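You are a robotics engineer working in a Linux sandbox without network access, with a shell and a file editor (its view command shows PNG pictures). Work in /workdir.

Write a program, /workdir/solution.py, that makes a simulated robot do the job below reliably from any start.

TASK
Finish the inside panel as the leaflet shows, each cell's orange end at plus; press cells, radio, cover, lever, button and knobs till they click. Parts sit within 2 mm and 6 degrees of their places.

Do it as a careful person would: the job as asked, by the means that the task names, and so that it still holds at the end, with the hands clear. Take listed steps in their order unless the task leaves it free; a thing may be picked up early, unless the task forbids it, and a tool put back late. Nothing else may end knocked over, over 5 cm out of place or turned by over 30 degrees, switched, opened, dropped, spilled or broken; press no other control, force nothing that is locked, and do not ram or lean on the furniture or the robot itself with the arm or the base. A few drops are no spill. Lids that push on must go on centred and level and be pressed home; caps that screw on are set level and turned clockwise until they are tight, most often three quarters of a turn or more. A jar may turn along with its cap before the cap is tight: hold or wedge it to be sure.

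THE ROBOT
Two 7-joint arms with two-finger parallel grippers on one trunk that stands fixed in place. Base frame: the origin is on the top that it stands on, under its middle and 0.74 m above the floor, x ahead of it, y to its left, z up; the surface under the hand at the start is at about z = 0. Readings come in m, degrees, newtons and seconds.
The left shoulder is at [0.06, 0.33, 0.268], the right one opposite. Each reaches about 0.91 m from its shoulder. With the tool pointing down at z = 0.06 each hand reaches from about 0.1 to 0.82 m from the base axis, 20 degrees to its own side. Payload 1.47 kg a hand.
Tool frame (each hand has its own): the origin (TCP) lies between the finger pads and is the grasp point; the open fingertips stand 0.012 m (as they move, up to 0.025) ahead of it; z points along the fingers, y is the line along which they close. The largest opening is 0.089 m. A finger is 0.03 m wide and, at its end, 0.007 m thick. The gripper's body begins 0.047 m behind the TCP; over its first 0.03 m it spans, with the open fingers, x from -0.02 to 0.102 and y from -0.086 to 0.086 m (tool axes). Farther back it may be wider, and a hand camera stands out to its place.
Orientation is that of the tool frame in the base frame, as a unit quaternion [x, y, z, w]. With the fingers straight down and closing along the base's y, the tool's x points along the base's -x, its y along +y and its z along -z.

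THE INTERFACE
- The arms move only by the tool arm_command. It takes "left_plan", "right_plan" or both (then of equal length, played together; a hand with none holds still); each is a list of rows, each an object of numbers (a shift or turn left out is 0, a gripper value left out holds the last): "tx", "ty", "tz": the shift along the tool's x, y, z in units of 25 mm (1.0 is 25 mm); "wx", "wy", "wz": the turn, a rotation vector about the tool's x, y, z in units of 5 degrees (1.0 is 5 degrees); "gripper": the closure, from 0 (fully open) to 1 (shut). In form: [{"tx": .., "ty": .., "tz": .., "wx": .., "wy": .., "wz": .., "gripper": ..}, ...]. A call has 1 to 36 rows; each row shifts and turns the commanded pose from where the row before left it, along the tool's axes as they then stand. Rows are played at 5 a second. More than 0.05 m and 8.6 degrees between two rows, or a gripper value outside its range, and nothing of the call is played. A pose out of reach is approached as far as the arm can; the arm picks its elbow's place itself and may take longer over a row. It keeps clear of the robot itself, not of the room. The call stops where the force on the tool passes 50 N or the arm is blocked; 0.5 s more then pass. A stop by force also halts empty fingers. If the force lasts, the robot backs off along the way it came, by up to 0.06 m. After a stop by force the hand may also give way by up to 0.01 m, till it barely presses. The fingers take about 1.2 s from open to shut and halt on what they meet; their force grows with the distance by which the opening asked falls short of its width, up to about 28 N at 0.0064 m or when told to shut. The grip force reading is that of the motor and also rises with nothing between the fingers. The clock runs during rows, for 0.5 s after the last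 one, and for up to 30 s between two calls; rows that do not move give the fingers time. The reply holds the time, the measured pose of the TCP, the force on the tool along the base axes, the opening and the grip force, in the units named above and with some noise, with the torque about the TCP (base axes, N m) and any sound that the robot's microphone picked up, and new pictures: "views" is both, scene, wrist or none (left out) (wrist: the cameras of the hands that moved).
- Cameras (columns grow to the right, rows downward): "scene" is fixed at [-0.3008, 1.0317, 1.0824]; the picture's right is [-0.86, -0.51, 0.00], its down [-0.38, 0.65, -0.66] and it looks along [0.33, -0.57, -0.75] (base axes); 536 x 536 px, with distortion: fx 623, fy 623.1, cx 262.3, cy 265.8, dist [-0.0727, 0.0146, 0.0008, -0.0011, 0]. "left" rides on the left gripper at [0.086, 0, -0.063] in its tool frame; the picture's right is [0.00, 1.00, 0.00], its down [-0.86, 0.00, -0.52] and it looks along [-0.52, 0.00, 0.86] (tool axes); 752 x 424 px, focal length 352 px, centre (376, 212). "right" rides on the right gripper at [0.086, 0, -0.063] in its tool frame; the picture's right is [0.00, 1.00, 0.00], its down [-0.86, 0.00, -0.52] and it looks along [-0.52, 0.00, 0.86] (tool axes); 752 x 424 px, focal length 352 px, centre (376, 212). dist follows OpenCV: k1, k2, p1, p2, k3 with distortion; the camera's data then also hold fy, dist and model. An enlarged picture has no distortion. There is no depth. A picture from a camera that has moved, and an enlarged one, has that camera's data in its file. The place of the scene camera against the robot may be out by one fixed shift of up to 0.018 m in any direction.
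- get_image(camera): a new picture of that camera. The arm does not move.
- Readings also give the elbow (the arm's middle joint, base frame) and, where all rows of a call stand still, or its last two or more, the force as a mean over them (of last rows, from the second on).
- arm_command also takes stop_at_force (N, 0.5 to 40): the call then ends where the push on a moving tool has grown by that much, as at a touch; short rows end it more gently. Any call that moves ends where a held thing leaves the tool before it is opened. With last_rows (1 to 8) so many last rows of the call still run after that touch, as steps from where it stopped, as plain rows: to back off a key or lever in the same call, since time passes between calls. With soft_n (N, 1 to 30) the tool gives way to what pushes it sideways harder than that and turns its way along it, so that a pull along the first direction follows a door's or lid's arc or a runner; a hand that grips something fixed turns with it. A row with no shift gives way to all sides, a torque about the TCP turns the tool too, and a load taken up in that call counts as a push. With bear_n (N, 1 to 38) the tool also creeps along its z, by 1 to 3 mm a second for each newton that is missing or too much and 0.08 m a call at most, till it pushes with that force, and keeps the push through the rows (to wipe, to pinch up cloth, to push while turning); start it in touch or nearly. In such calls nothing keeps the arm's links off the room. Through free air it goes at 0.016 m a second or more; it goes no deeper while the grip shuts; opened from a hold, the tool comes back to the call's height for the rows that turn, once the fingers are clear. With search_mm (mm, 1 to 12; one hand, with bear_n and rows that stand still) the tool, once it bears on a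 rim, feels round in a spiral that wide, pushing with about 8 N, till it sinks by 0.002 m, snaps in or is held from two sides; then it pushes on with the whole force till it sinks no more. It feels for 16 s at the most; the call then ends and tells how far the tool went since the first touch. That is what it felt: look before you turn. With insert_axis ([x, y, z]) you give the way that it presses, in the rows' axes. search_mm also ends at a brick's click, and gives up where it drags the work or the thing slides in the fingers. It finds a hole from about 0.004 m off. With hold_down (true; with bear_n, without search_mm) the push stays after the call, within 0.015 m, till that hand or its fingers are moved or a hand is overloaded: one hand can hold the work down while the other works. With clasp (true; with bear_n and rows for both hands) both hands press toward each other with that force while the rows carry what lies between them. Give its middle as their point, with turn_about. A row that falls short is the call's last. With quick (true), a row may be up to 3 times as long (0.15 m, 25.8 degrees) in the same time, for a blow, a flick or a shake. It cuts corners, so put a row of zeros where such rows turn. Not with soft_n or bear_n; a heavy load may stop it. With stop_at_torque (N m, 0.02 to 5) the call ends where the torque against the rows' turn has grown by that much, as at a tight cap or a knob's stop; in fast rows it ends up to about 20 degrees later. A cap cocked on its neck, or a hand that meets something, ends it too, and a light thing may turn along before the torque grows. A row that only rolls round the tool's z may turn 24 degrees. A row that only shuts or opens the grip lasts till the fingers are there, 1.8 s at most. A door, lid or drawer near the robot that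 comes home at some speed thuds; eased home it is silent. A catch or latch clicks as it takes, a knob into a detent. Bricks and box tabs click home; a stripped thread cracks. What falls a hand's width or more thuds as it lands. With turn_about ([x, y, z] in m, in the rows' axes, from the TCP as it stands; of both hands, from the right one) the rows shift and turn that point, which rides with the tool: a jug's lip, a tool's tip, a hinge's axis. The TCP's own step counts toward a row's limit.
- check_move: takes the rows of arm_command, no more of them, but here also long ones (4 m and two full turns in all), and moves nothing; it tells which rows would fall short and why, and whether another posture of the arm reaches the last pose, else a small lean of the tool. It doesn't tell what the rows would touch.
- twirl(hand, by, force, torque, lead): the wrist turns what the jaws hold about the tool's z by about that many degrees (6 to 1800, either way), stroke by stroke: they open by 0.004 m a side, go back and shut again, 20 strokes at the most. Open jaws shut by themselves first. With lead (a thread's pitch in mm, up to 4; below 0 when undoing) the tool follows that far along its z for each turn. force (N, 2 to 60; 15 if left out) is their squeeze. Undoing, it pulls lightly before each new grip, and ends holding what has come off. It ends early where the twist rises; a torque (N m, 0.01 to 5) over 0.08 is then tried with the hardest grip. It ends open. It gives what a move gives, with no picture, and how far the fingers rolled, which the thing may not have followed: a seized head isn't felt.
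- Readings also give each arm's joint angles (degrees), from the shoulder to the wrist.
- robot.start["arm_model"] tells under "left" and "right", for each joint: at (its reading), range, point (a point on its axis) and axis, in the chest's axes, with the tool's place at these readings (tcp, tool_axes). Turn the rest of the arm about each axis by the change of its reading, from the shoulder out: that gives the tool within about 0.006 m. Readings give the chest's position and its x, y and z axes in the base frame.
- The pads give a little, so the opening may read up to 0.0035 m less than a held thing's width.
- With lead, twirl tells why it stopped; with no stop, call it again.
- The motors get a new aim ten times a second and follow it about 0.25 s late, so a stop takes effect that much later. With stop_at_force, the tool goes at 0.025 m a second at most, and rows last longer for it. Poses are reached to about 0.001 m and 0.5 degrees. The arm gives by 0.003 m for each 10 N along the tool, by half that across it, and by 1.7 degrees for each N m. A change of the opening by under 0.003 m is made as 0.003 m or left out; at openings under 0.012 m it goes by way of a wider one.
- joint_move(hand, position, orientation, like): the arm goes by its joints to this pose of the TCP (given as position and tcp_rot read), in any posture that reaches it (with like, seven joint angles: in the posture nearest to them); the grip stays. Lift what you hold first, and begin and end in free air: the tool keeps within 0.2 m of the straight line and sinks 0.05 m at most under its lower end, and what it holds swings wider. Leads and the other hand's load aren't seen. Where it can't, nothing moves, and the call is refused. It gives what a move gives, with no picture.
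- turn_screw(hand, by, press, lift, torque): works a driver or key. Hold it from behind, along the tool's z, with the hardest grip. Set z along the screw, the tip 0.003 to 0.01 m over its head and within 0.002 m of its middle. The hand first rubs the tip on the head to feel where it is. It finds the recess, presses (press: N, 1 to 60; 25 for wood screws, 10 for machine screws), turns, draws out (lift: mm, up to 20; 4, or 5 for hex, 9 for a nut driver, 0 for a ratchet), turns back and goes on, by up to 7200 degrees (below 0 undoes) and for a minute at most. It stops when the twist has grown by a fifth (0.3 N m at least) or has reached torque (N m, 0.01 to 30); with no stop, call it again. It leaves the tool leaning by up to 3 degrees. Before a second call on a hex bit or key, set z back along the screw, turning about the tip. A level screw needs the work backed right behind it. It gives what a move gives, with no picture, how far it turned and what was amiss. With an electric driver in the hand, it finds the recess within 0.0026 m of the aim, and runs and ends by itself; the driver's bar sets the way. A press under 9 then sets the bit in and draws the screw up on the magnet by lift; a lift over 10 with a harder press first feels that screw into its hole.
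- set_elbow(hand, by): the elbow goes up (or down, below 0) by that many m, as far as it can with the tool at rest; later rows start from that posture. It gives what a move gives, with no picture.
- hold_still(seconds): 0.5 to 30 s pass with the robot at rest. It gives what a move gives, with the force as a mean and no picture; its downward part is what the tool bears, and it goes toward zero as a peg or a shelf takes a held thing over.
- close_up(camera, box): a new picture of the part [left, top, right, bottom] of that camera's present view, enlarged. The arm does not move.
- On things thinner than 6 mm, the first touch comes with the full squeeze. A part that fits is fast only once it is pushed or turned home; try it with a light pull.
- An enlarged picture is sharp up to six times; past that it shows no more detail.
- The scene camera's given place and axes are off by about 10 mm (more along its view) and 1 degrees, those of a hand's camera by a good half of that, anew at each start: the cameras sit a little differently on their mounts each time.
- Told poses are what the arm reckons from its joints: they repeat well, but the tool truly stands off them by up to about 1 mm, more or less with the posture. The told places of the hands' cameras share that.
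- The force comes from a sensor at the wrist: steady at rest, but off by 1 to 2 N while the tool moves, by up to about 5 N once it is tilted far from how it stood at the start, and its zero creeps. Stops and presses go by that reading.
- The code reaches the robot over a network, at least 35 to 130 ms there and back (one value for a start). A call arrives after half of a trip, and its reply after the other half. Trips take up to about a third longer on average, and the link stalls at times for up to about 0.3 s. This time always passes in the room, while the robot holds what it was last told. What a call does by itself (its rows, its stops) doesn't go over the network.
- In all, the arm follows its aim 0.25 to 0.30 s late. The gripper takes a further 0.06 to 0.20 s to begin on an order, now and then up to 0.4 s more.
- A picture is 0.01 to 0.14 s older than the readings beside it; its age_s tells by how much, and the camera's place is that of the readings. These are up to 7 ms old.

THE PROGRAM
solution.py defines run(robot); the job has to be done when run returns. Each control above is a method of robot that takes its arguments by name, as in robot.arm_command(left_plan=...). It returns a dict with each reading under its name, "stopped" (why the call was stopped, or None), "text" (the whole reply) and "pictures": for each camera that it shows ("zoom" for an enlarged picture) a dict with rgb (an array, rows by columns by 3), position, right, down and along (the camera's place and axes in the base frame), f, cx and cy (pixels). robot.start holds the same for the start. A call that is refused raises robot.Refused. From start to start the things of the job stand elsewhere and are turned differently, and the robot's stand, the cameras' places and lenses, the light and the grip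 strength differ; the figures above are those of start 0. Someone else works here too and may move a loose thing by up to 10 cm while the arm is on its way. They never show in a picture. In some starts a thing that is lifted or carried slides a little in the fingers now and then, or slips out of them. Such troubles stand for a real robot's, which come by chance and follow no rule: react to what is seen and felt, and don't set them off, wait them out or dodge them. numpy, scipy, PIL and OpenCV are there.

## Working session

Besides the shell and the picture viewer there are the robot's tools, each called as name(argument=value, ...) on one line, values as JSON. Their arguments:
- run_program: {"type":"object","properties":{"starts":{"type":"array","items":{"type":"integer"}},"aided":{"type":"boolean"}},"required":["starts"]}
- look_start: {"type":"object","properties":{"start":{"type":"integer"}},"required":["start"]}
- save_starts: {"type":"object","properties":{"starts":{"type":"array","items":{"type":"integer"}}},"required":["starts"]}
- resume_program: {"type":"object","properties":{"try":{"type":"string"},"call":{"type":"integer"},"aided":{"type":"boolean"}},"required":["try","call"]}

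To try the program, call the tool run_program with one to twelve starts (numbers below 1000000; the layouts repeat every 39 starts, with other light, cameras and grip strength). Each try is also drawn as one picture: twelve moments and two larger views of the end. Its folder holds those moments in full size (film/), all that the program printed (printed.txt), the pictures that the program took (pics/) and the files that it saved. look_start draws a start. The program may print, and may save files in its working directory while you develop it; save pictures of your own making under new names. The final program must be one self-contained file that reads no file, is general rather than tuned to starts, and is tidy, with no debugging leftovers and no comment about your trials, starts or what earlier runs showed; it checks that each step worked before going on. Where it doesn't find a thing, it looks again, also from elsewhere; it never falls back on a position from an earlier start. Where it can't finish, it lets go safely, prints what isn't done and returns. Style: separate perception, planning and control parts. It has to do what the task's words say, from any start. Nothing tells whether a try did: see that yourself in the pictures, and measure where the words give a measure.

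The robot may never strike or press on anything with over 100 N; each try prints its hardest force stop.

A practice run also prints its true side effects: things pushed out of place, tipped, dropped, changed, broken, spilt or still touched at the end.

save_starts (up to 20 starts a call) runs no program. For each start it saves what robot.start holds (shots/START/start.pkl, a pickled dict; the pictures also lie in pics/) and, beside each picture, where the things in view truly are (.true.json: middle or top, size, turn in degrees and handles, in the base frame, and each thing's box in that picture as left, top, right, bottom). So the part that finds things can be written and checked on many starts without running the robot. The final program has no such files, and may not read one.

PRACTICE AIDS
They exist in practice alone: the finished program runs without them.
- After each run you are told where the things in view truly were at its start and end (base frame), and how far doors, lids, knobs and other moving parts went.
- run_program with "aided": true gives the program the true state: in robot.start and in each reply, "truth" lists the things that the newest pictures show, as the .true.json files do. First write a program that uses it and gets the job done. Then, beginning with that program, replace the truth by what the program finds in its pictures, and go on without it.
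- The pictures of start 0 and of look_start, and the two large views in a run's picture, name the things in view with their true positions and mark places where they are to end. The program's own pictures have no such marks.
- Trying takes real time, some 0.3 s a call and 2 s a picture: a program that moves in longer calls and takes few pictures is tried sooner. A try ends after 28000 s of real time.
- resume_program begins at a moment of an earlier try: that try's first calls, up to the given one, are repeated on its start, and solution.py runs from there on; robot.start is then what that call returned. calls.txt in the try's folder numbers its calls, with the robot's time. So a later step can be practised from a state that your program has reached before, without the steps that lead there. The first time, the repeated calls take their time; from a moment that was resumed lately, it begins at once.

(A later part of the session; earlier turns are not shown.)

```bash
cd /workdir && cat dev/dbg.py dev/lib.py dev/build.sh dev/mj.py dev/truth.py; ls runs | tail -5; ls runs/024*/* | head -60
```

```text
# ---- debugging hooks (dev only) ----
import pickle,time,builtins,traceback,os
np.set_printoptions(precision=1,suppress=True,linewidth=200)
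_LOG=open('log.txt','w');_S={'n':0,'job':None,'calls':0}
def log(*a):
    j=_S['job'];builtins.print(f"[{_S['calls']} {j.rig.readings.get('clock') if j else 0}]",*a,file=_LOG,flush=True)
def print(*a,**k): log('PRINT',*a);builtins.print(f"[{_S['calls']}]",*a,flush=True)
_SH={k.name:k.shape for k in STEPS}|dict(HOUSING=HOUSING,FIXTURE=FIXTURE,EASEL=EASEL,PARTS_BOARD=PARTS_BOARD,CELL_BOARD=CELL_BOARD,MAST=MAST,ARM_FOOT=ARM_FOOT,POCKET_WALLS=POCKET_WALLS,AHEAD=AHEAD)
_KD={k.name:k for k in STEPS}
def _nm(s): return next((k for k,v in _SH.items() if v is s),None)
def _draw(view,shape,T,im=None,col=(0,255,0)):
    if im is None: im=(255*(view.rgb/255.)**.6).astype(np.uint8)[:,:,::-1].copy()
    i,rim=shape.seen_from(carry(inverse(T),view.eye));P=carry(T,shape.points[i]);P=P[~view.blocked(P)]
    for u in view.project(P).round().astype(int):
        if 0<=u[0]<im.shape[1] and 0<=u[1]<im.shape[0]: im[u[1],u[0]]=col
    return im
def _save(tag,view,items,extra=None):
    im=None
    for (shape,T),c in zip(items,((0,255,0),(0,0,255),(255,0,255))): im=_draw(view,shape,T,im,c)
    if im is None: im=(255*(view.rgb/255.)**.6).astype(np.uint8)[:,:,::-1].copy()
    name=f"v{_S['calls']:04d}_{tag}".replace(' ','_');cv2.imwrite(name+'.jpg',im,[1,92])
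    bl=[(_nm(s) or ('finger',float(s.high[1])),T) for s,T in view.blockers]
    pickle.dump(dict(rgb=cv2.imencode('.png',view.rgb)[1],tool=view.tool,pose=view.pose,focal=view.focal,centre=view.centre,blockers=bl,items=[(_nm(s),T) for s,T in items],state=_state(),extra=extra),open(name+'.pkl','wb'))
def _state():
    j=_S['job'];W=j.world
    return dict(things=[('patch',t.pose,t.size,t.hues,t.looks,t.shape.high-t.shape.low) if isinstance(t,Patch) else (_nm(t.shape),t.pose,t.seat,t.leaning) for t in W.things],table=W.table,
        loads={h:l and (l.kind.name,l.in_tool,l.width,l.sound) for h,l in W.loads.items()},mounts=j.rig.mounts,ms=j.scout.mount_support,postures=dict(W.postures),gaps=dict(W.gaps),surveys=j.scout.surveys,refused=j.planner.refused)
def _restore(W,s):
    W.things=[]
    for t in s['things']:
        if t[0]=='patch': p=Patch(t[1],t[5][:2],t[3]);p.looks=t[4];W.things.append(p)
        else: W.things.append(Thing(_SH[t[0]],t[1],_KD.get(t[0]),t[2],t[3]))
    W.table=s['table'];W.loads={h:l and Load(_KD[l[0]],*l[1:]) for h,l in s['loads'].items()}
def _wrap(owner,name,after=None,before=None):
    f=getattr(owner,name) if owner else globals()[name]
    def g(*a,**k):
        if before: before(*a,**k)
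        t=time.process_time();r=f(*a,**k)
        if after: after(r,time.process_time()-t,*a,**k)
        return r
    setattr(owner,name,g) if owner else globals().__setitem__(name,g)
_note=Rig.note
def _n(s,reply):
    _note(s,reply)
    if _S['job']: _S['calls']+=1
Rig.note=_n
_call=Rig.call
def _c(s,control,**a):
    try: r=_call(s,control,**a)
    except Setback as e: log('  !!',control,e);raise
    if control in('get_image','close_up'): return r
    h=a.get('hand') or ('left' if 'left_plan' in a else 'right');rows=a.get(h+'_plan',[])
    what=control if control!='arm_command' else (f"grip {rows[0]['gripper']:.2f}" if 'gripper' in rows[0] else f"rows{len(rows)} "+' '.join(f'{k}={v}' for k,v in a.items() if not k.endswith('plan') and k!='insert_axis'))
    log('   ',h[0],what,'p',s.tool(h)[:3,3],'gap',round(s.world.gaps[h],1),'F',s.force(h),(r['stopped'] or '')[:(90 if 'stop_at_force' not in a else 18)],r.get('heard') or '',r['text'][:400] if 'search_mm' in a else '')
    return r
Rig.call=_c
def _st(st): return None if st is None else f"{st.hand} cost {st.cost:.1f} tilt {tilt_of(-st.tool[:3,2]):.0f} w {st.grip.width:.1f} open {st.opened:.0f} short {st.short} grip {untwist(st.grip.tool)}"
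for _name in('plan_take','plan_put','plan_set_down','plan_press','plan_look'):
    _wrap(Planner,_name,lambda r,t,*a,_name=_name,**k:log(' ',_name,f'{t:.0f}s',_st(r)))
_wrap(Planner,'plan_exchange',lambda r,t,*a:log('  plan_exchange',f'{t:.0f}s',r and (_st(r[0]),_st(r[1]),r[0].part[:3,3])))
_wrap(None,'find_mount',lambda r,t,*a:log('  mount',untwist(inverse(CAMERA)@r[0]),round(r[1],2)))
_wrap(Scout,'survey',lambda r,t,s,*a,**k:(log('SURVEY',f'{t:.0f}s',[(_nm(x.shape),x.pose[:2,3].round().tolist()) for x in s.world.furniture[3:]],[(p.pose[:2,3].round().tolist(),p.size.round().tolist()) for p in s.world.patches])))
def _rec(r,t,view,patch,kinds,furn):
    log('  recognise',f'{t:.0f}s',patch.pose[:2,3],patch.size,[k.name for k in kinds],'->',r and (r.kind.name,round(r.quality,2),r.leaning,carry(r.pose,r.kind.shape.middle),round(float(tilt_of(r.pose[:3,2]))),r.kind.badge and round(float(badge_evidence(view,r.kind,r.pose)),1)))
    _save('rec_'+(r.kind.name if r else 'none'),view,[(r.kind.shape,r.pose)] if r else [],dict(patch=(patch.pose,patch.size,patch.hues),kinds=[k.name for k in kinds]))
_wrap(None,'recognise',_rec)
def _conf(r,t,view,thing):
    m=match(view,thing.kind,thing.pose if r is None else r,(.1,)*6,.3)
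    log('  confirm',thing.kind.name,None if r is None else untwist(inverse(shift(*thing.middle))@r@inverse(thing.pose)@shift(*thing.middle)),round(m.quality,2),r is not None and carry(r,thing.shape.middle));_save('pre_'+thing.kind.name,view,[(thing.shape,thing.pose if r is None else r)],dict(pose=thing.pose,leaning=thing.leaning))
_wrap(None,'confirm',_conf)
def _inh(r,t,view,tool,load,slack=1):
    f=fit_shape([(view,load.kind.shape)],tool@r,(.05,)*6,reach=.3);c=shift(z=20)
    log('  in hand',load.kind.name,untwist(inverse(c)@r@inverse(load.in_tool)@c),'sup',round(f.support,2),round(f.outline,2));_save('in_'+load.kind.name,view,[(load.kind.shape,tool@r)],dict(tool=tool,in_tool=load.in_tool,width=load.width,slack=slack))
_wrap(None,'find_in_hand',_inh)
def _sock(r,t,views,housing,seat,base=None):
    f=[round(fit_shape([(v,HOUSING)],r[0],(.02,)*6,reach=.3).support,2) for v in views]
    log('  socket housing moved',untwist(inverse(housing@seat)@r[0]@seat),'sup',f,'base',untwist(inverse(r[0]@seat)@r[1]),'at',r[1][:3,3])
    for k,v in enumerate(views): _save(f'sock{k}',v,[(HOUSING,r[0])],dict(housing=housing,seat=seat))
_wrap(None,'find_socket',_sock)
_wrap(Fitter,'lower',lambda r,t,*a:log('  lowered to',round(r,2)))
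_wrap(Fitter,'press',lambda r,t,s,thing,c:log('  pressed; clicks',s.rig.clicks-c))
def _adv(s,kind,seat):
    log('ADVANCE',kind.name);pickle.dump(_state(),open(f"s{_S['calls']:04d}.pkl",'wb'))
_wrap(Job,'advance',before=_adv)
_init=Job.__init__
def _i(s,robot):
    if RESUME and 'arm_model' not in robot.start: robot.start.update({k:v for k,v in pickle.load(open('/workdir/shots/0/start.pkl','rb')).items() if k not in robot.start})
    _init(s,robot);_S['job']=s
Job.__init__=_i
RESUME=None
if os.path.exists('/workdir/dev/resume.txt'):
    RESUME=open('/workdir/dev/resume.txt').read().strip() or None
if RESUME:
    def _gb(s):
        st=pickle.load(open(RESUME,'rb'));_restore(s.world,st);s.rig.mounts=st['mounts'];s.scout.mount_support=st['ms'];s.scout.surveys=st['surveys'];_S['calls']=int(RESUME[-8:-4])
    Job.get_bearings=_gb
    _inst=Job.install
    def _in(s,kind,seat):
        if len(s.world.home(kind))<=[k is seat for k in kind.seats].index(True): _inst(s,kind,seat)
    Job.install=_in
_run=run
def run(robot):
    t=time.time()
    try: _run(robot)
    except BaseException: log(traceback.format_exc());raise
    finally: print('end clock',_S['job'].rig.readings.get('clock'),'cpu',round(time.process_time()),'wall',round(time.time()-t))
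import pickle,glob,sys,os,time
for _f in sorted(glob.glob('/workdir/src/*.py')): exec(compile(open(_f).read(),_f,'exec'))
np.set_printoptions(precision=2,suppress=True,linewidth=170)
def loadp(f): return pickle.load(open(f,'rb'))
def draw(view,shape,T,im=None,col=(0,255,0),sc=1,gamma=.7):
    if im is None:
        im=(255*(view.rgb/255.)**gamma).astype(np.uint8)[:,:,::-1].copy()
        if sc!=1: im=cv2.resize(im,None,fx=sc,fy=sc,interpolation=cv2.INTER_CUBIC)
    i,rim=shape.seen_from(carry(inverse(T),view.eye));P=carry(T,shape.points[i]);P=P[~view.blocked(P)]
    for u in (view.project(P)+.5)*sc-.5:
        u=np.round(u).astype(int)
        if 0<=u[0]<im.shape[1] and 0<=u[1]<im.shape[0]: im[u[1],u[0]]=col
    return im
def tile(ims,cols,out='/workdir/dev/m1.png'):
    H=max(i.shape[0] for i in ims);W=max(i.shape[1] for i in ims);rows=-(-len(ims)//cols)
    M=np.zeros((rows*H,cols*W,3),np.uint8)
    for k,im in enumerate(ims): M[k//cols*H:k//cols*H+im.shape[0],k%cols*W:k%cols*W+im.shape[1]]=im
    cv2.imwrite(out,M)
def label(im,t): cv2.putText(im,str(t),(3,14),0,.45,(0,255,255),1);return im
def vload(f):
    d=loadp(f if f.endswith('pkl') else glob.glob(f+'*.pkl')[0]);v=View.__new__(View)
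    v.tool,v.pose,v.focal,v.centre,v.rgb=d['tool'],d['pose'],d['focal'],d['centre'],d['rgb'];v.size=np.array(v.rgb.shape[1::-1])
    v.hand=d['hand'];v.readings=d['readings']
    v.blockers=[(finger_shape(round(1000*d['readings'][v.hand+'_finger_gap'])),v.tool)];return v
def refine(fn,p,V,Ts,fixed=(),rounds=4,spread=(1,1,1,.25,.25,.25),first=2.5):
    p=dict(p);S=fn(p);keys=[k for k in p if k not in fixed]
    def merit(S,sg):
        tot=0;n=0
        for v,T in zip(V,Ts):
            e=edge_evidence(v,S,T,T,1.2,900)
            if e: tot+=(e[2]*np.exp(-.5*(e[1]/np.hypot(sg,.5*e[3])[:,None])**2)).max(1).mean();n+=1
        return tot/n
    for r in range(rounds):
        Ts=[fit_shape([(v,S)],T,spread,frame=T@shift(*S.middle),reach=first if r==0 else .8).pose for v,T in zip(V,Ts)]
        for k in keys:
            st=[.5,.25,.12,.06][r];sg=[.25,.15,.1,.08][r]
            c=[p[k]+d*st for d in((0,-1,1,-2,2)+((-3,3,-4,4,-6,6) if r==0 else ())) if p[k]+d*st>0 or p[k]<=0]
            m=[merit(fn({**p,k:x}),sg) for x in c];m[0]+=.0015
            p[k]=c[int(np.argmax(m))]
        S=fn(p)
    print({k:round(v,2) for k,v in p.items()},round(merit(S,.1),2));print('   ',[untwist(T).round(1).tolist() for T in Ts])
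    return [draw(v,S,T,gamma=.55) for v,T in zip(V,Ts)]
def sload(n):
    d=loadp(glob.glob(f'/workdir/runs/*_start{n}/survey.pkl')[-1])
    for r in d['recs']+d['cal']:
        for p in [r['pic']]+[z['pic'] for z in r.get('zooms',[])]: p['rgb']=cv2.imdecode(p['rgb'],1)
    return d
SURVEYS=[39,43,45,47,48,50,52,57,61,64,69,70,73,76]
def survey(n):
    d=sload(n);M=loadp('/workdir/dev/mounts.pkl')[n];W=World(d['start']);views=[];T={}
    for r in d['recs']:
        v=View(r['pic'],r['tcp'],M[r['hand']]);v.hand=r['hand'];v.gap=r['gap'];v.postures=r['postures'];views.append(v);v.blockers=[(finger_shape(round(r['gap'])),v.tool)]
        v.zooms=[]
        for z in r['zooms']:
            w=View(z['pic'],r['tcp'],M[r['hand']]);w.name=z['name'];w.middle=z['middle'];w.blockers=[(finger_shape(round(r['gap'])),w.tool)];v.zooms.append(w)
        for t in r['truth']: T[t['name'],tuple(np.round(t.get('centre',[0])[:2],2))]=t
    return W,views,list(T.values())
def _dbg():
    s=open('/workdir/dev/dbg.py').read();g=globals()
    exec(s[s.index('_SH='):s.index('def _draw')],g);exec(s[s.index('def _restore'):s.index('def _wrap')],g)
def wload(f):
    """world+planner from a state or view pickle"""
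    _dbg();d=loadp(glob.glob(f)[0]);s=d.get('state',d);W=World(loadp('/workdir/shots/0/start.pkl'));_restore(W,s);W.postures=s['postures'];W.gaps=s['gaps'];P=Planner(W);P.refused=s['refused']
    if 'rgb' not in d: return W,P
    v=View.__new__(View);v.tool,v.pose,v.focal,v.centre,v.rgb=d['tool'],d['pose'],d['focal'],d['centre'],cv2.imdecode(d['rgb'],1);v.size=np.array(v.rgb.shape[1::-1])
    v.blockers=[(_SH[n] if isinstance(n,str) else finger_shape(round(2*(n[1]-18))),T) for n,T in d['blockers']]
    return W,P,v,d
#!/bin/bash
# usage: build.sh [extra dev files]  -> solution.py
cd /workdir
python3 - "$@" <<'PY'
import glob,sys
parts=[open(f).read().rstrip('\n') for f in sorted(glob.glob('src/*.py'))+sys.argv[1:]]
open('solution.py','w').write('\n\n\n'.join(parts)+'\n')
PY
python3 -m py_compile solution.py && wc -l solution.py
import sys,cv2,glob,numpy as np
cols,sc=int(sys.argv[1]),float(sys.argv[2]);fs=[f for a in sys.argv[3:] for f in sorted(glob.glob(a))]
ims=[cv2.resize(cv2.imread(f),None,fx=sc,fy=sc,interpolation=cv2.INTER_AREA) for f in fs]
H=max(i.shape[0] for i in ims);W=max(i.shape[1] for i in ims);M=np.zeros((-(-len(ims)//cols)*H,cols*W,3),np.uint8)
for k,(im,f) in enumerate(zip(ims,fs)):
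    cv2.putText(im,f.split('start')[-1][:-4],(3,14),0,.45,(0,255,255),1);M[k//cols*H:k//cols*H+im.shape[0],k%cols*W:k%cols*W+im.shape[1]]=im
cv2.imwrite('/workdir/dev/m1.png',M)
TRUTH_KINDS={'radio module':RADIO,'cell carrier':CARRIER,'alkaline cell':CELL,'cell cover':COVER,'return spring cassette':CASSETTE,'lever spindle':SPINDLE,'paddle lever':LEVER,'lever button':BUTTON,'privacy turn knob':RED_KNOB,'thumb turn knob':BLACK_KNOB}
def truth_things(items):
    """rough Things from truth records (dev only)"""
    out=[]
    for t in items:
        if 'centre' not in t or 'yaw' not in t: continue
        c=np.array(t['centre'])*1000;R=turn(Z,t['yaw']+90);n=t['name'];tilt=t.get('tilt',0)
        if n=='inside panel housing':
            T=shift(c[0],c[1],HOUSING_TOP)@R;out+=[Thing(HOUSING,T),Thing(FIXTURE,T)]
        elif n=='inside panel leaflet': out.append(Thing(EASEL,shift(c[0],c[1],0)@R))
        elif n=='lever parts board': out.append(Thing(PARTS_BOARD,shift(c[0],c[1],0)@R))
        elif n=='cell board': out.append(Thing(CELL_BOARD,shift(c[0],c[1],0)@R))
        elif n in TRUTH_KINDS:
            k=TRUTH_KINDS[n]
            if k is RADIO: R=R@turn(X,-tilt)
            elif k is not CELL: R=R@turn(X,tilt)
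            T=shift(*c)@R@shift(*-k.shape.middle)
            low=carry(T,k.shape.corners)[:,2].min()
            foot=t['foot_top_z'][0]*1000
            if tilt and k is not CELL: T=shift(z=(5 if 3<foot<8 and k is not LEVER else 0)-low)@T
            out.append(Thing(k.shape,T,k))
    return out
def saved_truth(n):
    import json
    T={}
    for f in sorted(glob.glob(f'/workdir/shots/{n}/pics/*.true.json')):
        for t in json.load(open(f))['things']: T[t['name'],tuple(np.round(t.get('centre',[0])[:2],2))]=t
    return list(T.values())
023_start69
023_start70
023_start73
023_start76
024_start78
runs/024_start78/calls.txt
runs/024_start78/film.png
runs/024_start78/log.txt
runs/024_start78/printed.txt
runs/024_start78/s0038.pkl
runs/024_start78/s0051.pkl
runs/024_start78/s0063.pkl
runs/024_start78/s0065.pkl
runs/024_start78/s0079.pkl
runs/024_start78/s0092.pkl
runs/024_start78/s0106.pkl
runs/024_start78/solution.py
runs/024_start78/v0042_rec_radio.jpg
runs/024_start78/v0042_rec_radio.pkl
runs/024_start78/v0046_pre_radio.jpg
runs/024_start78/v0046_pre_radio.pkl
runs/024_start78/v0051_in_radio.jpg
runs/024_start78/v0051_in_radio.pkl
runs/024_start78/v0060_in_radio.jpg
runs/024_start78/v0060_in_radio.pkl
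runs/024_start78/v0073_in_radio.jpg
runs/024_start78/v0073_in_radio.pkl
runs/024_start78/v0079_in_radio.jpg
runs/024_start78/v0079_in_radio.pkl
runs/024_start78/v0085_in_radio.jpg
runs/024_start78/v0085_in_radio.pkl
runs/024_start78/v0085_sock0.jpg
runs/024_start78/v0085_sock0.pkl
runs/024_start78/v0085_sock1.jpg
runs/024_start78/v0085_sock1.pkl
runs/024_start78/v0096_rec_carrier.jpg
runs/024_start78/v0096_rec_carrier.pkl
runs/024_start78/v0097_rec_cassette.jpg
runs/024_start78/v0097_rec_cassette.pkl
runs/024_start78/v0101_pre_carrier.jpg
runs/024_start78/v0101_pre_carrier.pkl
runs/024_start78/v0106_in_carrier.jpg
runs/024_start78/v0106_in_carrier.pkl

runs/024_start78/film:
00_0s.png
01_20s.png
02_33s.png
03_50s.png
04_71s.png
05_100s.png
06_111s.png
07_138s.png
08_156s.png
09_189s.png
10_214s.png
11_238s.png

runs/024_start78/pics:
000_left.json
000_left.png
000_right.json
000_right.png
000_scene.json
000_scene.png
```

```bash
cd /workdir && cut -c1-260 runs/024_start78/log.txt
```

```text
[1 0.8]     l rows1  p [397.4 465.7 329.7] gap 88.7 F [ 0.1 -0.1 -0.2]   
[2 1.8]     r rows1  p [462.5   5.5 330. ] gap 88.7 F [0.  0.1 0.1]   
[3 4.3]     r joint_move p [ 536.  -527.1  347.9] gap 88.7 F [0.1 0.7 0. ]   
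[4 7.2]     r joint_move p [ 105.6 -831.1  366. ] gap 88.7 F [0.2 0.5 0.3]   
[5 10.9]     l joint_move p [182.2  -6.  353.2] gap 88.7 F [-0.2  0.2  0. ]   
[7 12.8]     l grip 0.30 p [182.4  -5.9 353.2] gap 61.9 F [-0.2  0.1  0. ]   
[9 14.5]     l grip 0.61 p [182.4  -5.9 353.2] gap 34.8 F [-0.2  0.1  0.1]   
[11 16.0]     l grip 0.86 p [182.4  -5.9 353.2] gap 12.0 F [-0.2  0.1  0.1]   
[12 16.0]   mount [-8.9  0.9 -9.   0.3  0.2  0. ] 0.62
[13 20.1]     l grip 0.00 p [182.4  -5.9 353.2] gap 88.3 F [-0.2  0.2  0.1]   
[14 21.7]     r joint_move p [ 104.1 -830.7  366.1] gap 88.7 F [0.4 0.3 0.1]   
[15 23.7]     l joint_move p [405.4 238.1 353.7] gap 88.3 F [-0.3  0.2 -0.1]   
[17 24.8]     r joint_move p [ 104.1 -830.7  366. ] gap 88.7 F [0.3 0.3 0.2]   
[18 26.7]     l joint_move p [333.4 560.  353.7] gap 88.3 F [0.1 0.2 0.2]   
[20 27.7]     r joint_move p [ 104.2 -830.7  366. ] gap 88.7 F [0.3 0.4 0. ]   
[21 29.7]     l joint_move p [ 28.2 686.1 353.7] gap 88.3 F [0.2 0.  0. ]   
[23 31.4]     l joint_move p [103.7 831.3 366. ] gap 88.3 F [ 0.2  0.  -0.1]   
[24 32.9]     r joint_move p [  28.7 -685.5  352.9] gap 88.7 F [0.5 0.4 0.4]   
[26 34.6]     r grip 0.30 p [  28.9 -685.7  352.9] gap 61.9 F [0.6 0.6 0.3]   
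[28 36.4]     r grip 0.61 p [  28.9 -685.7  352.9] gap 34.8 F [0.7 0.4 0.3]   
[30 38.1]     r grip 0.86 p [  28.9 -685.7  352.9] gap 12.0 F [0.5 0.4 0.3]   
[31 38.1]   mount [-1.4  3.2 -8.5  0.  -0.1 -0.1] 0.6
[32 42.7]     r grip 0.00 p [  28.9 -685.7  352.8] gap 88.3 F [0.5 0.5 0.2]   
[33 45.3]     r joint_move p [ 333.7 -559.9  353.4] gap 88.3 F [ 0.2  0.4 -0.2]   
[35 48.1]     r joint_move p [ 405.6 -237.1  352.8] gap 88.3 F [-0.5  0.3 -0.3]   
[37 50.3]     r joint_move p [182.1   6.5 353.7] gap 88.3 F [-0.4 -0.1 -0.3]   
[38 50.3] SURVEY 17s [('EASEL', [548.0, 148.0]), ('FIXTURE', [219.0, 200.0]), ('HOUSING', [219.0, 200.0]), ('PARTS_BOARD', [115.0, 514.0]), ('CELL_BOARD', [107.0, -75.0])] [([27.0, 249.0], [26.0, 26.0]), ([97.0, -1.0], [17.0, 51.0]), ([102.0, -51.0], [16.0, 49
[38 50.3] ADVANCE radio
[38 50.3]   plan_look 1s left cost 3.7 tilt 5 w 88.8 open 89 short 0.0 grip [407.8 338.  179.4 179.8  -0.    7.9]
[39 65.1]     r joint_move p [ 484.5 -384.4  369.5] gap 88.3 F [-0.2  0.5 -0.2]   
[40 68.2]     r joint_move p [ 105.4 -830.7  366.1] gap 88.3 F [0.3 0.4 0.2]   
[41 70.8]     l joint_move p [407.  337.5 178.9] gap 88.3 F [ 0.4  0.6 -0.4]   
[42 70.8]   recognise 5s [374. 338.] [28. 32.] ['radio', 'thumb knob'] -> ('radio', np.float64(0.95), False, array([373.6, 336.3,   5. ]), 90, 0.6)
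[42 70.8]   plan_take 4s left cost 13.9 tilt 0 w 28.0 open 42 short 0.0 grip [ -0.  -20.8  -3.  -69.3  69.3  69.3]
[43 81.4]     l grip 0.53 p [407.3 338.  179.1] gap 42.0 F [ 0.1  0.3 -0.3]   
[44 83.0]     r joint_move p [ 104.3 -831.3  366.3] gap 88.3 F [0.3 0.5 0.2]   
[45 84.1]     l joint_move p [389. 339.  86.] gap 42.0 F [ 0.   0.4 -0.2]   
[46 84.1]   confirm radio [-0.4 -0.2 -0.1 -0.  -0.1 -0.1] 0.88 [373.2 336.2   4.9]
[47 86.0]     l rows4  p [387.2 339.5  61.4] gap 42.0 F [ 0.1  0.3 -0.2]   
[48 88.4]     l rows9 stop_at_force=6 p [389.3 338.9  25.4] gap 42.0 F [-0.1  0.4 -0.4]   
[49 90.1]     l grip 1.00 p [389.  338.7  25.3] gap 27.9 F [-0.1  0.2  0. ]   
[50 92.1]     l rows7  p [389.1 338.6  81.1] gap 27.9 F [-0.1  0.4 -0.6]   
[51 92.1]   in hand radio [-0.7  0.4  0.5 -0.2  0.2  0.1] sup 0.73 0.74
[51 92.1] ADVANCE radio
[51 92.1]   plan_put 0s None
[51 92.1]   plan_exchange 6s ('left cost 0.0 tilt 51 w 27.9 open 36 short 0.0 grip [ -0.1 -20.8  -4.4 -69.2  69.2  69.2]', 'right cost 0.0 tilt 44 w 10.0 open 18 short 0.0 grip [ -0.    0.   40.9 180.    0.    0. ]', array([ 258.4, -191.6,  175.8]))
[52 99.8]     r joint_move p [ 104.4 -831.3  366.3] gap 88.3 F [0.4 0.6 0.3]   
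[53 102.6]     l joint_move p [420.2  77.2 118.7] gap 27.9 F [-0.3  0.4 -0.4]   
[53 102.6]   !! joint_move the robot refused joint_move: it found no way there; nothing moved
[53 102.6]   !! joint_move the robot refused joint_move: it found no way there; nothing moved
[54 104.0]     l joint_move p [400.9   7.2 134.1] gap 27.9 F [0.4 1.4 0. ]   
[55 105.2]     l joint_move p [365.7 -62.3 150.4] gap 27.9 F [ 1.5  1.  -0.3]   
[56 107.2]     l joint_move p [ 250.6 -174.7  185.4] gap 27.9 F [-0.8  0.4 -0.1]   
[57 109.0]     r grip 0.80 p [ 104.4 -831.3  366.2] gap 18.1 F [0.4 0.5 0.2]   
[58 111.4]     r joint_move p [ 370.  -555.5  274.7] gap 18.1 F [-0.3  0.1  0. ]   
[59 113.7]     r joint_move p [ 313.7 -233.1  249. ] gap 18.1 F [0.  0.1 1.9]   
[60 113.7]   in hand radio [ 0.1 -1.2 -1.4  0.  -0.2 -1. ] sup 0.91 0.91
[61 115.7]     r rows4  p [ 301.2 -224.4  231.1] gap 18.1 F [ 0.1 -0.1  1.6]   
[62 116.5]     r grip 0.80 p [ 301.3 -224.4  231.2] gap 18.1 F [ 0.2 -0.2  1.6]   
[63 118.3]     r rows6  p [ 335.8 -248.8  274. ] gap 18.1 F [ 0.1 -0.1  1.4]   
[63 118.3] PRINT Trying again: the right hand did not arrive.
[63 118.3] ADVANCE radio
[63 118.3]   plan_put 0s None
[63 118.3]   plan_exchange 7s ('left cost 0.0 tilt 26 w 27.9 open 36 short 0.0 grip [ -0.1 -20.8  -4.4 -69.2  69.2  69.2]', 'right cost 0.0 tilt 64 w 10.0 open 18 short 0.0 grip [ -0.    0.   40.9 180.    0.    0. ]', array([340.1,  79.2, 142.1]))
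[64 128.0]     r joint_move p [ 371.2 -568.7  286.9] gap 18.1 F [-0.2  0.   0.1]   
[65 130.4]     r joint_move p [ 103.6 -831.2  366.2] gap 18.1 F [0.5 0.4 0.1]   
[65 130.4]   !! joint_move the robot refused joint_move: it found no way there; nothing moved
[65 130.4]   !! joint_move the robot refused joint_move: it found no way there; nothing moved
[65 130.4]   !! joint_move the robot refused joint_move: it found no way there; nothing moved
[65 130.4] PRINT Trying again: the robot refused joint_move: it found no way there; nothing moved.
[65 130.4] ADVANCE radio
[65 130.4]   plan_put 0s None
[65 130.4]   plan_exchange 7s ('left cost 0.0 tilt 57 w 27.9 open 36 short 0.0 grip [ -0.1 -20.8  -4.4 -69.2  69.2  69.2]', 'right cost 0.0 tilt 35 w 10.0 open 18 short 0.0 grip [ -0.    0.   40.9 180.    0.    0. ]', array([340.6, 190.6, 170.9]))
[66 138.3]     r joint_move p [ 104.1 -831.1  366.1] gap 18.1 F [0.5 0.5 0.1]   
[66 138.3]   !! joint_move the robot refused joint_move: it found no way there; nothing moved
[66 138.3]   !! joint_move the robot refused joint_move: it found no way there; nothing moved
[67 140.7]     l joint_move p [351.2 -92.3 152.3] gap 27.9 F [-0.9  0.  -0.3]   
[68 142.0]     l joint_move p [406.4   9.2 128.8] gap 27.9 F [-0.2  0.2 -0.4]   
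[69 143.9]     l joint_move p [389.  179.7 123.1] gap 27.9 F [-0.2  0.1 -0.5]   
[70 146.9]     l joint_move p [353.3 206.3 178.7] gap 27.9 F [-0.9 -0.1  0. ]   
[71 150.8]     r joint_move p [ 584.8 -466.2  422.5] gap 18.1 F [-0.4  1.1 -0.7]   
[72 153.9]     r joint_move p [323.  134.7 253. ] gap 18.1 F [-0.6  0.1  0. ]   
[73 153.9]   in hand radio [-0.1 -0.6 -0.6  0.  -0.6 -0.3] sup 0.9 0.9
[74 155.9]     r rows4  p [328.1 149.3 234.6] gap 18.1 F [-0.5  0.2  0.1]   
[75 158.5]     r rows10 stop_at_force=4 p [333.4 168.8 204.8] gap 18.1 F [-0.6  0.2  0.2]   
[76 160.7]     r grip 1.00 p [333.1 168.4 204.6] gap 10.1 F [0.8 0.7 0. ]   
[77 161.9]     l grip 0.60 p [353.4 205.6 178.6] gap 35.9 F [-0.9 -0.3  0.3]   
[78 163.9]     l rows7  p [387.  243.4 211. ] gap 35.9 F [-1.  -0.2  0.3]   
[79 163.9]   in hand radio [-0.6 -0.4  0.4  0.1  0.8 -1. ] sup 0.9 0.91
[79 163.9] ADVANCE radio
[79 163.9]   plan_put 0s right cost 0.1 tilt 1 w 10.1 open 14 short 0 grip [  1.    0.3  41.5 179.9  -1.5  -1.3]
[80 167.2]     l joint_move p [386.2 583.4 243.5] gap 35.9 F [-0.4  0.1 -0.3]   
[81 168.9]     l joint_move p [102.8 830.6 366.6] gap 35.9 F [ 0.1  0.  -0.4]   
[82 170.4]     r joint_move p [218.5 159.6 104.4] gap 10.1 F [-0.1  0.3  0.1]   
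[83 171.7]     r rows3  p [218.9 159.2  90.5] gap 10.1 F [0.  0.1 0.2]   
[85 171.7]   in hand radio [ 0.  -0.1  0.  -0.1  0.   0.6] sup 0.87 0.86
[85 171.7]   socket housing moved [-1.2 -0.3  0.4  0.   0.  -1. ] sup [np.float64(0.53), np.float64(0.53)] base [ 0. -0.  0.  0. -0.  0.] at [221.1 160.1  18.5]
[86 173.8]     r rows3  p [220.5 159.5  78.4] gap 10.1 F [-0.2  0.2  0.2]   
[87 174.9]     r rows2  p [220.2 160.2  77.3] gap 10.1 F [-0.1  0.2  0.1]   
[88 176.6]     r rows14 stop_at_force=5 p [220.1 160.5  75.1] gap 10.1 F [-0.2  0.2  0.3] stopped in row 5 (  
[89 180.1]     r rows4 bear_n=6 search_mm=3.5 p [219.4 159.9  66. ] gap 10.1 F [0.  0.2 1.2] stopped in row 4 (right hand): it sank and bears again, or is held from two sides; the com  clock: 180.1
left_position: [0.1039, 0.8306, 0.3657]
left_tcp_rot: [0.73, 0.669, 0.101, -0.094]
left_contact_force: [0.1, 0.0, -0.6]
left_mean force: [0.13, 0.02, -0.57]
left_wrist_torque: [0.03, 0.03, 0.02]
left_finger_gap: 0.0359
left_grip_force: 0.0
left_joint angles: [-81.1, -8.0, -3.5, 108.0, -0.8, 64.2, 0.6]
left_elbow: [0.0589, 0.3409, 0.5648]
right_position: [0.2194, 0.1599, 0.066]
right_t
[90 182.6]     r rows9 stop_at_force=18 p [219.6 160.5  61.1] gap 10.1 F [-2.4 -6.1 15.9]  snap 
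[90 182.6]   lowered to 1.12
[91 184.2]     r grip 0.84 p [219.4 160.1  61. ] gap 14.1 F [-0.1  0.   0.3]   
[92 185.8]     r rows5  p [219.3 159.8 108.4] gap 14.1 F [-0.1  0.2 -0.1]   
[92 185.8] ADVANCE carrier
[92 185.8]   plan_look 1s right cost 3.8 tilt 5 w 88.8 open 89 short 0.0 grip [ 324.1   46.9  179.4  -45.3 -169.2   -2. ]
[93 188.7]     r grip 0.00 p [219.2 159.8 108.4] gap 88.7 F [-0.1  0.4 -0.1]   
[94 190.3]     l joint_move p [103.4 831.5 365.6] gap 35.9 F [ 0.   0.1 -0.5]   
[95 191.5]     r joint_move p [323.9  47.3 179.2] gap 88.7 F [-0.2  0.1  0.1]   
[96 191.5]   recognise 9s [353.4  30.1] [71.8 98.9] ['cover', 'carrier'] -> ('carrier', np.float64(0.84), False, array([351.4,  30.6,  10.4]), 0, 1.4)
[97 191.5]   recognise 4s [328.5 156.5] [36.8 38.2] ['cassette'] -> ('cassette', np.float64(0.88), False, array([326.3, 156.5,   9.1]), 0, None)
[97 191.5]   plan_take 1s right cost 8.1 tilt 0 w 58.0 open 72 short 0.0 grip [  -0.    -0.    34.2 -127.3 -127.3   -0. ]
[98 207.2]     r grip 0.19 p [324.2  47.4 179.3] gap 71.6 F [-0.1  0.3  0.2]   
[99 208.0]     l joint_move p [103.4 831.5 365.7] gap 35.9 F [ 0.1 -0.1 -0.6]   
[100 209.8]     r joint_move p [351.1  30.6  93.8] gap 71.6 F [0.1 0.2 0. ]   
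[101 209.8]   confirm carrier [ 0.3  0.1 -0.   0.2 -0.2  0.1] 0.94 [351.7  30.7  10.4]
[102 211.7]     r rows3  p [352.4  29.9  70.7] gap 71.6 F [-0.1  0.4  0.1]   
[103 214.3]     r rows10 stop_at_force=6 p [352.2  30.7  34.9] gap 71.6 F [-0.1  0.5  0. ]   
[104 216.0]     r grip 1.00 p [352.3  30.7  34.7] gap 58.0 F [0.1 0.5 0.1]   
[105 218.0]     r rows7  p [352.   31.2  90.4] gap 58.0 F [ 0.1  0.3 -0.2]   
[106 218.0]   in hand carrier [-0.5  0.7  0.3 -0.2  0.1 -0. ] sup 0.7 0.8
[106 218.0] ADVANCE carrier
[106 218.0]   plan_put 0s right cost 1.0 tilt 0 w 58.0 open 62 short 2 grip [   0.     0.5   34.9 -127.3 -127.2    0.1]
[107 219.8]     l joint_move p [103.4 831.5 365.7] gap 35.9 F [ 0.1 -0.1 -0.6]   
[108 221.4]     r joint_move p [313.5  65.1 107. ] gap 58.0 F [-0.1  0.2 -0.2]   
[110 225.7]   !! joint_move the carrier slipped in or out of the fingers
[111 226.6]     r joint_move p [221.   90.6  98.7] gap 0.0 F [0.  0.5 0.1]   
[112 227.5]     r joint_move p [221.1  90.7  97.7] gap 0.0 F [0.1 0.4 0.1]   
[113 228.3]     l joint_move p [103.4 831.5 365.7] gap 35.9 F [ 0.  -0.1 -0.6]   
[114 232.5]     r joint_move p [ 562.2 -398.8  445.1] gap 0.0 F [-0.2  0.7 -0.4]   
[115 235.4]     r joint_move p [ 106.  -830.5  365.5] gap 0.0 F [0.4 0.6 0.2]   
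[116 236.3]     l joint_move p [103.4 831.5 365.7] gap 35.9 F [ 0.  -0.1 -0.6]   
[117 237.9]     r joint_move p [ 104.  -831.2  365.8] gap 0.0 F [0.2 0.7 0.2]   
[117 237.9] Traceback (most recent call last):
  File "solution.py", line 2309, in run
    try: _run(robot)
         ~~~~^^^^^^^
  File "solution.py", line 2197, in run
    job.install(kind, seat)
    ~~~~~~~~~~~^^^^^^^^^^^^
  File "solution.py", line 2177, in install
    self.advance(kind, seat)
    ~~~~~~~~~~~~^^^^^^^^^^^^
  File "solution.py", line 2243, in g
    t=time.process_time();r=f(*a,**k)
                            ~^^^^^^^^
  File "solution.py", line 2167, in advance
    self.fitter.insert(stand)
    ~~~~~~~~~~~~~~~~~~^^^^^^^
  File "solution.py", line 2101, in insert
    stand = self.aim(stand)
  File "solution.py", line 2054, in aim
    kind, seat = load.kind, inverse(world.housing.pose) @ stand.part
                 ^^^^^^^^^
AttributeError: 'NoneType' object has no attribute 'kind'

[117 237.9] PRINT end clock 237.9 cpu 73 wall 314
```

View /workdir/runs/024_start78/film.png

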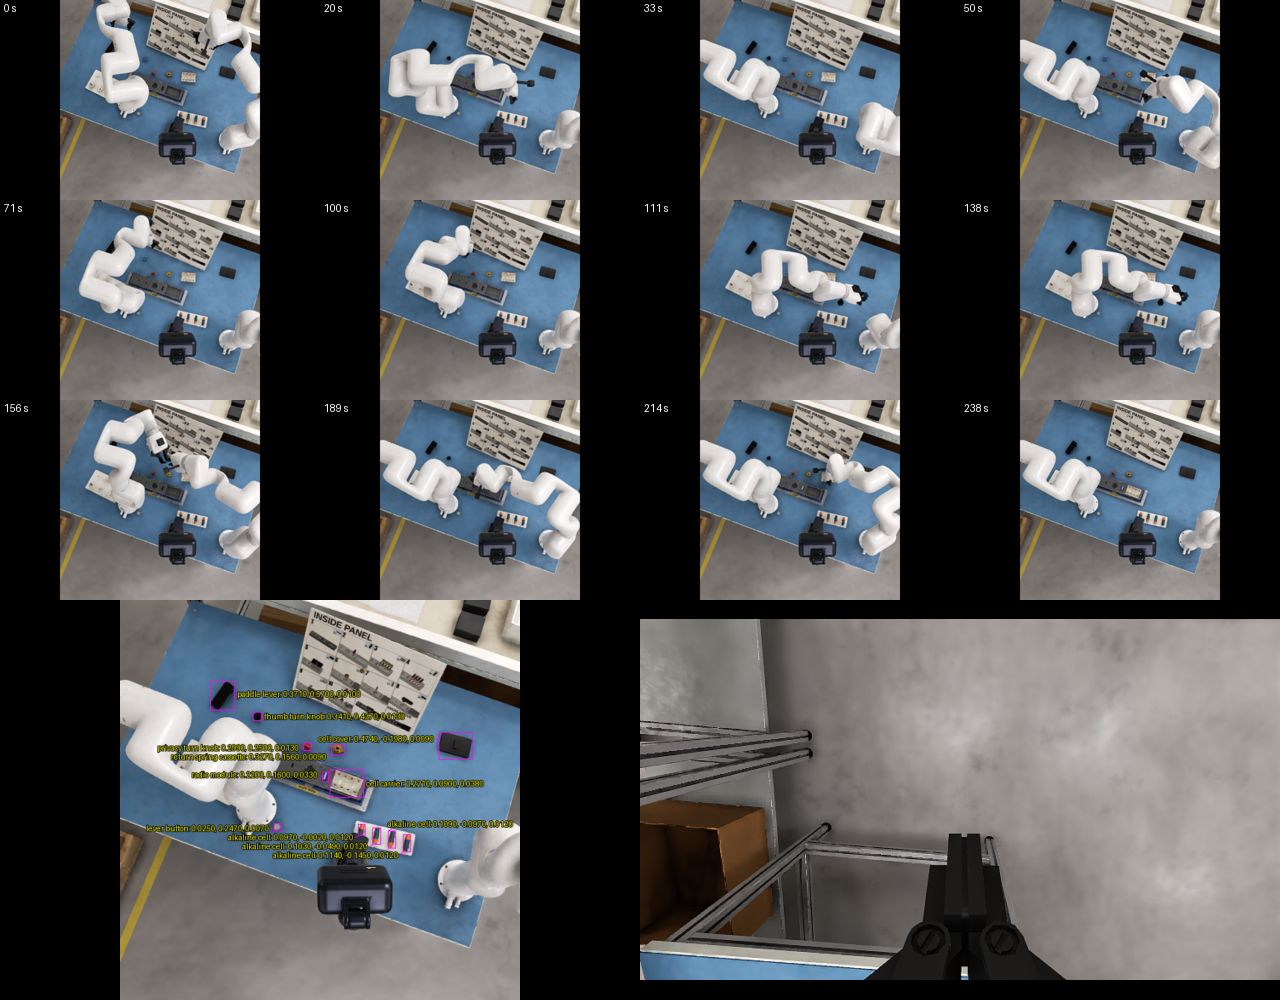

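```bash
cd /workdir && sed -n '105,112p' runs/024_start78/calls.txt | cut -c1-400; cat runs/024_start78/printed.txt | tail -20 | cut -c1-300; cat dev/t_fine.py dev/t_guess.py | head -60
```

```text
105 218.0 s arm_command
106 218.1 s close_up
107 219.8 s joint_move
108 221.4 s joint_move
109 223.1 s joint_move
110 225.7 s hold_still
111 226.6 s joint_move
112 227.5 s joint_move
    try: _run(robot)
         ~~~~^^^^^^^
  File "solution.py", line 2197, in run
    job.install(kind, seat)
    ~~~~~~~~~~~^^^^^^^^^^^^
  File "solution.py", line 2177, in install
    self.advance(kind, seat)
    ~~~~~~~~~~~~^^^^^^^^^^^^
  File "solution.py", line 2243, in g
    t=time.process_time();r=f(*a,**k)
                            ~^^^^^^^^
  File "solution.py", line 2167, in advance
    self.fitter.insert(stand)
    ~~~~~~~~~~~~~~~~~~^^^^^^^
  File "solution.py", line 2101, in insert
    stand = self.aim(stand)
  File "solution.py", line 2054, in aim
    kind, seat = load.kind, inverse(world.housing.pose) @ stand.part
                 ^^^^^^^^^
AttributeError: 'NoneType' object has no attribute 'kind'
__name__='x';exec(open('/workdir/dev/t_guess.py').read())
rows=[]
for n in map(int,sys.argv[2:]):
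    W,V,T,table,F=furn(n);TT=[t for t in truth_things(T) if t.kind];seen={}
    for v in V:
        for iz,z in enumerate(v.zooms):
            t=min(TT,key=lambda t:norm(t.middle-z.middle));k=t.kind
            if z.blocked(carry(t.pose,k.shape.corners)).mean()>.1 or seen.get(k,0)>1: continue
            seen[k]=seen.get(k,0)+1;z.foreign=foreign(z,W.things+F);z.blockers+=[(f.shape,f.pose) for f in F if f.shape is PARTS_BOARD and k is SPINDLE]
            lv=[5] if any(f.shape in BOARDS and f.shape.solids[0].distance(carry(inverse(f.pose),t.middle*[1,1,0]+[0,0,2]))<0 for f in F) else [0]
            for k2 in STEPS:
                if not .6<k2.shape.radius/k.shape.radius<1.5: continue
                G=guesses(z,k2,t.middle+[4,-3,0],15,lv)
                for rank,(s,P) in enumerate(G[:8 if k2 is k else 3]):
                    f=fit_shape([(z,k2.shape)],P,(2,2,.3,.3,.3,5),shift(*carry(P,k2.shape.middle)),reach=k2.shape.radius/8,most=200)
                    rows.append(dict(n=n,view=(V.index(v),iz),true=k.name,kind=k2.name,rank=rank,score=s,support=f.support,outline=f.outline,length=f.length,pose=f.pose,
                      d=norm(carry(f.pose,k2.shape.middle)-t.middle),a=min(apart(f.pose@S,t.pose)[1] for S in k2.turns),so=standing_out(z,k2,f.pose),badge=badge_evidence(z,k2,f.pose) if k2.badge else 0))
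    pickle.dump(rows,open(sys.argv[1],'wb'));print(n,flush=True)
exec(open('/workdir/dev/lib.py').read());exec(open('/workdir/dev/truth.py').read())
def furn(n):
    f=f'/workdir/dev/cache_furn{n}.pkl';W,V,T=survey(n);names=dict(EASEL=EASEL,FIXTURE=FIXTURE,HOUSING=HOUSING,PARTS_BOARD=PARTS_BOARD,CELL_BOARD=CELL_BOARD)
    if not os.path.exists(f):
        table,F=find_furniture(V,W.things);pickle.dump((table,[(next(k for k,s in names.items() if s is t.shape),t.pose) for t in F]),open(f,'wb'))
    table,F=loadp(f);return W,V,T,table,[Thing(names[k],p) for k,p in F]
if __name__=='__main__':
  ims=[]
  for n in map(int,sys.argv[1:]):
    W,V,T,table,F=furn(n);TT=[t for t in truth_things(T) if t.kind];seen=set()
    for v in V:
        for z in v.zooms:
            t=min(TT,key=lambda t:norm(t.middle-z.middle));k=t.kind
            if z.blocked(carry(t.pose,k.shape.corners)).mean()>.2 or k in seen: continue
            seen.add(k);t0=time.time();z.foreign=foreign(z,W.things+F)
            G=guesses(z,k,t.middle+[4,-3,0],15,[0,5] if k in(CELL,SPINDLE) else [0])
            print(n,k.name,round(time.time()-t0,1),'s',[(round(s,2),round(norm(carry(P,k.shape.middle)-t.middle)),round(min(apart(P@S,t.pose)[1] for S in k.turns))) for s,P in G[:4]])
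            im=draw(z,k.shape,G[0][1]);u=z.project(z.middle).round().astype(int);x=int(np.clip(u[0]-212,0,752-424))
            ims.append(label(cv2.resize(im[:,x:x+424],(250,250),interpolation=cv2.INTER_AREA),k.name))
  tile(ims,6)
```

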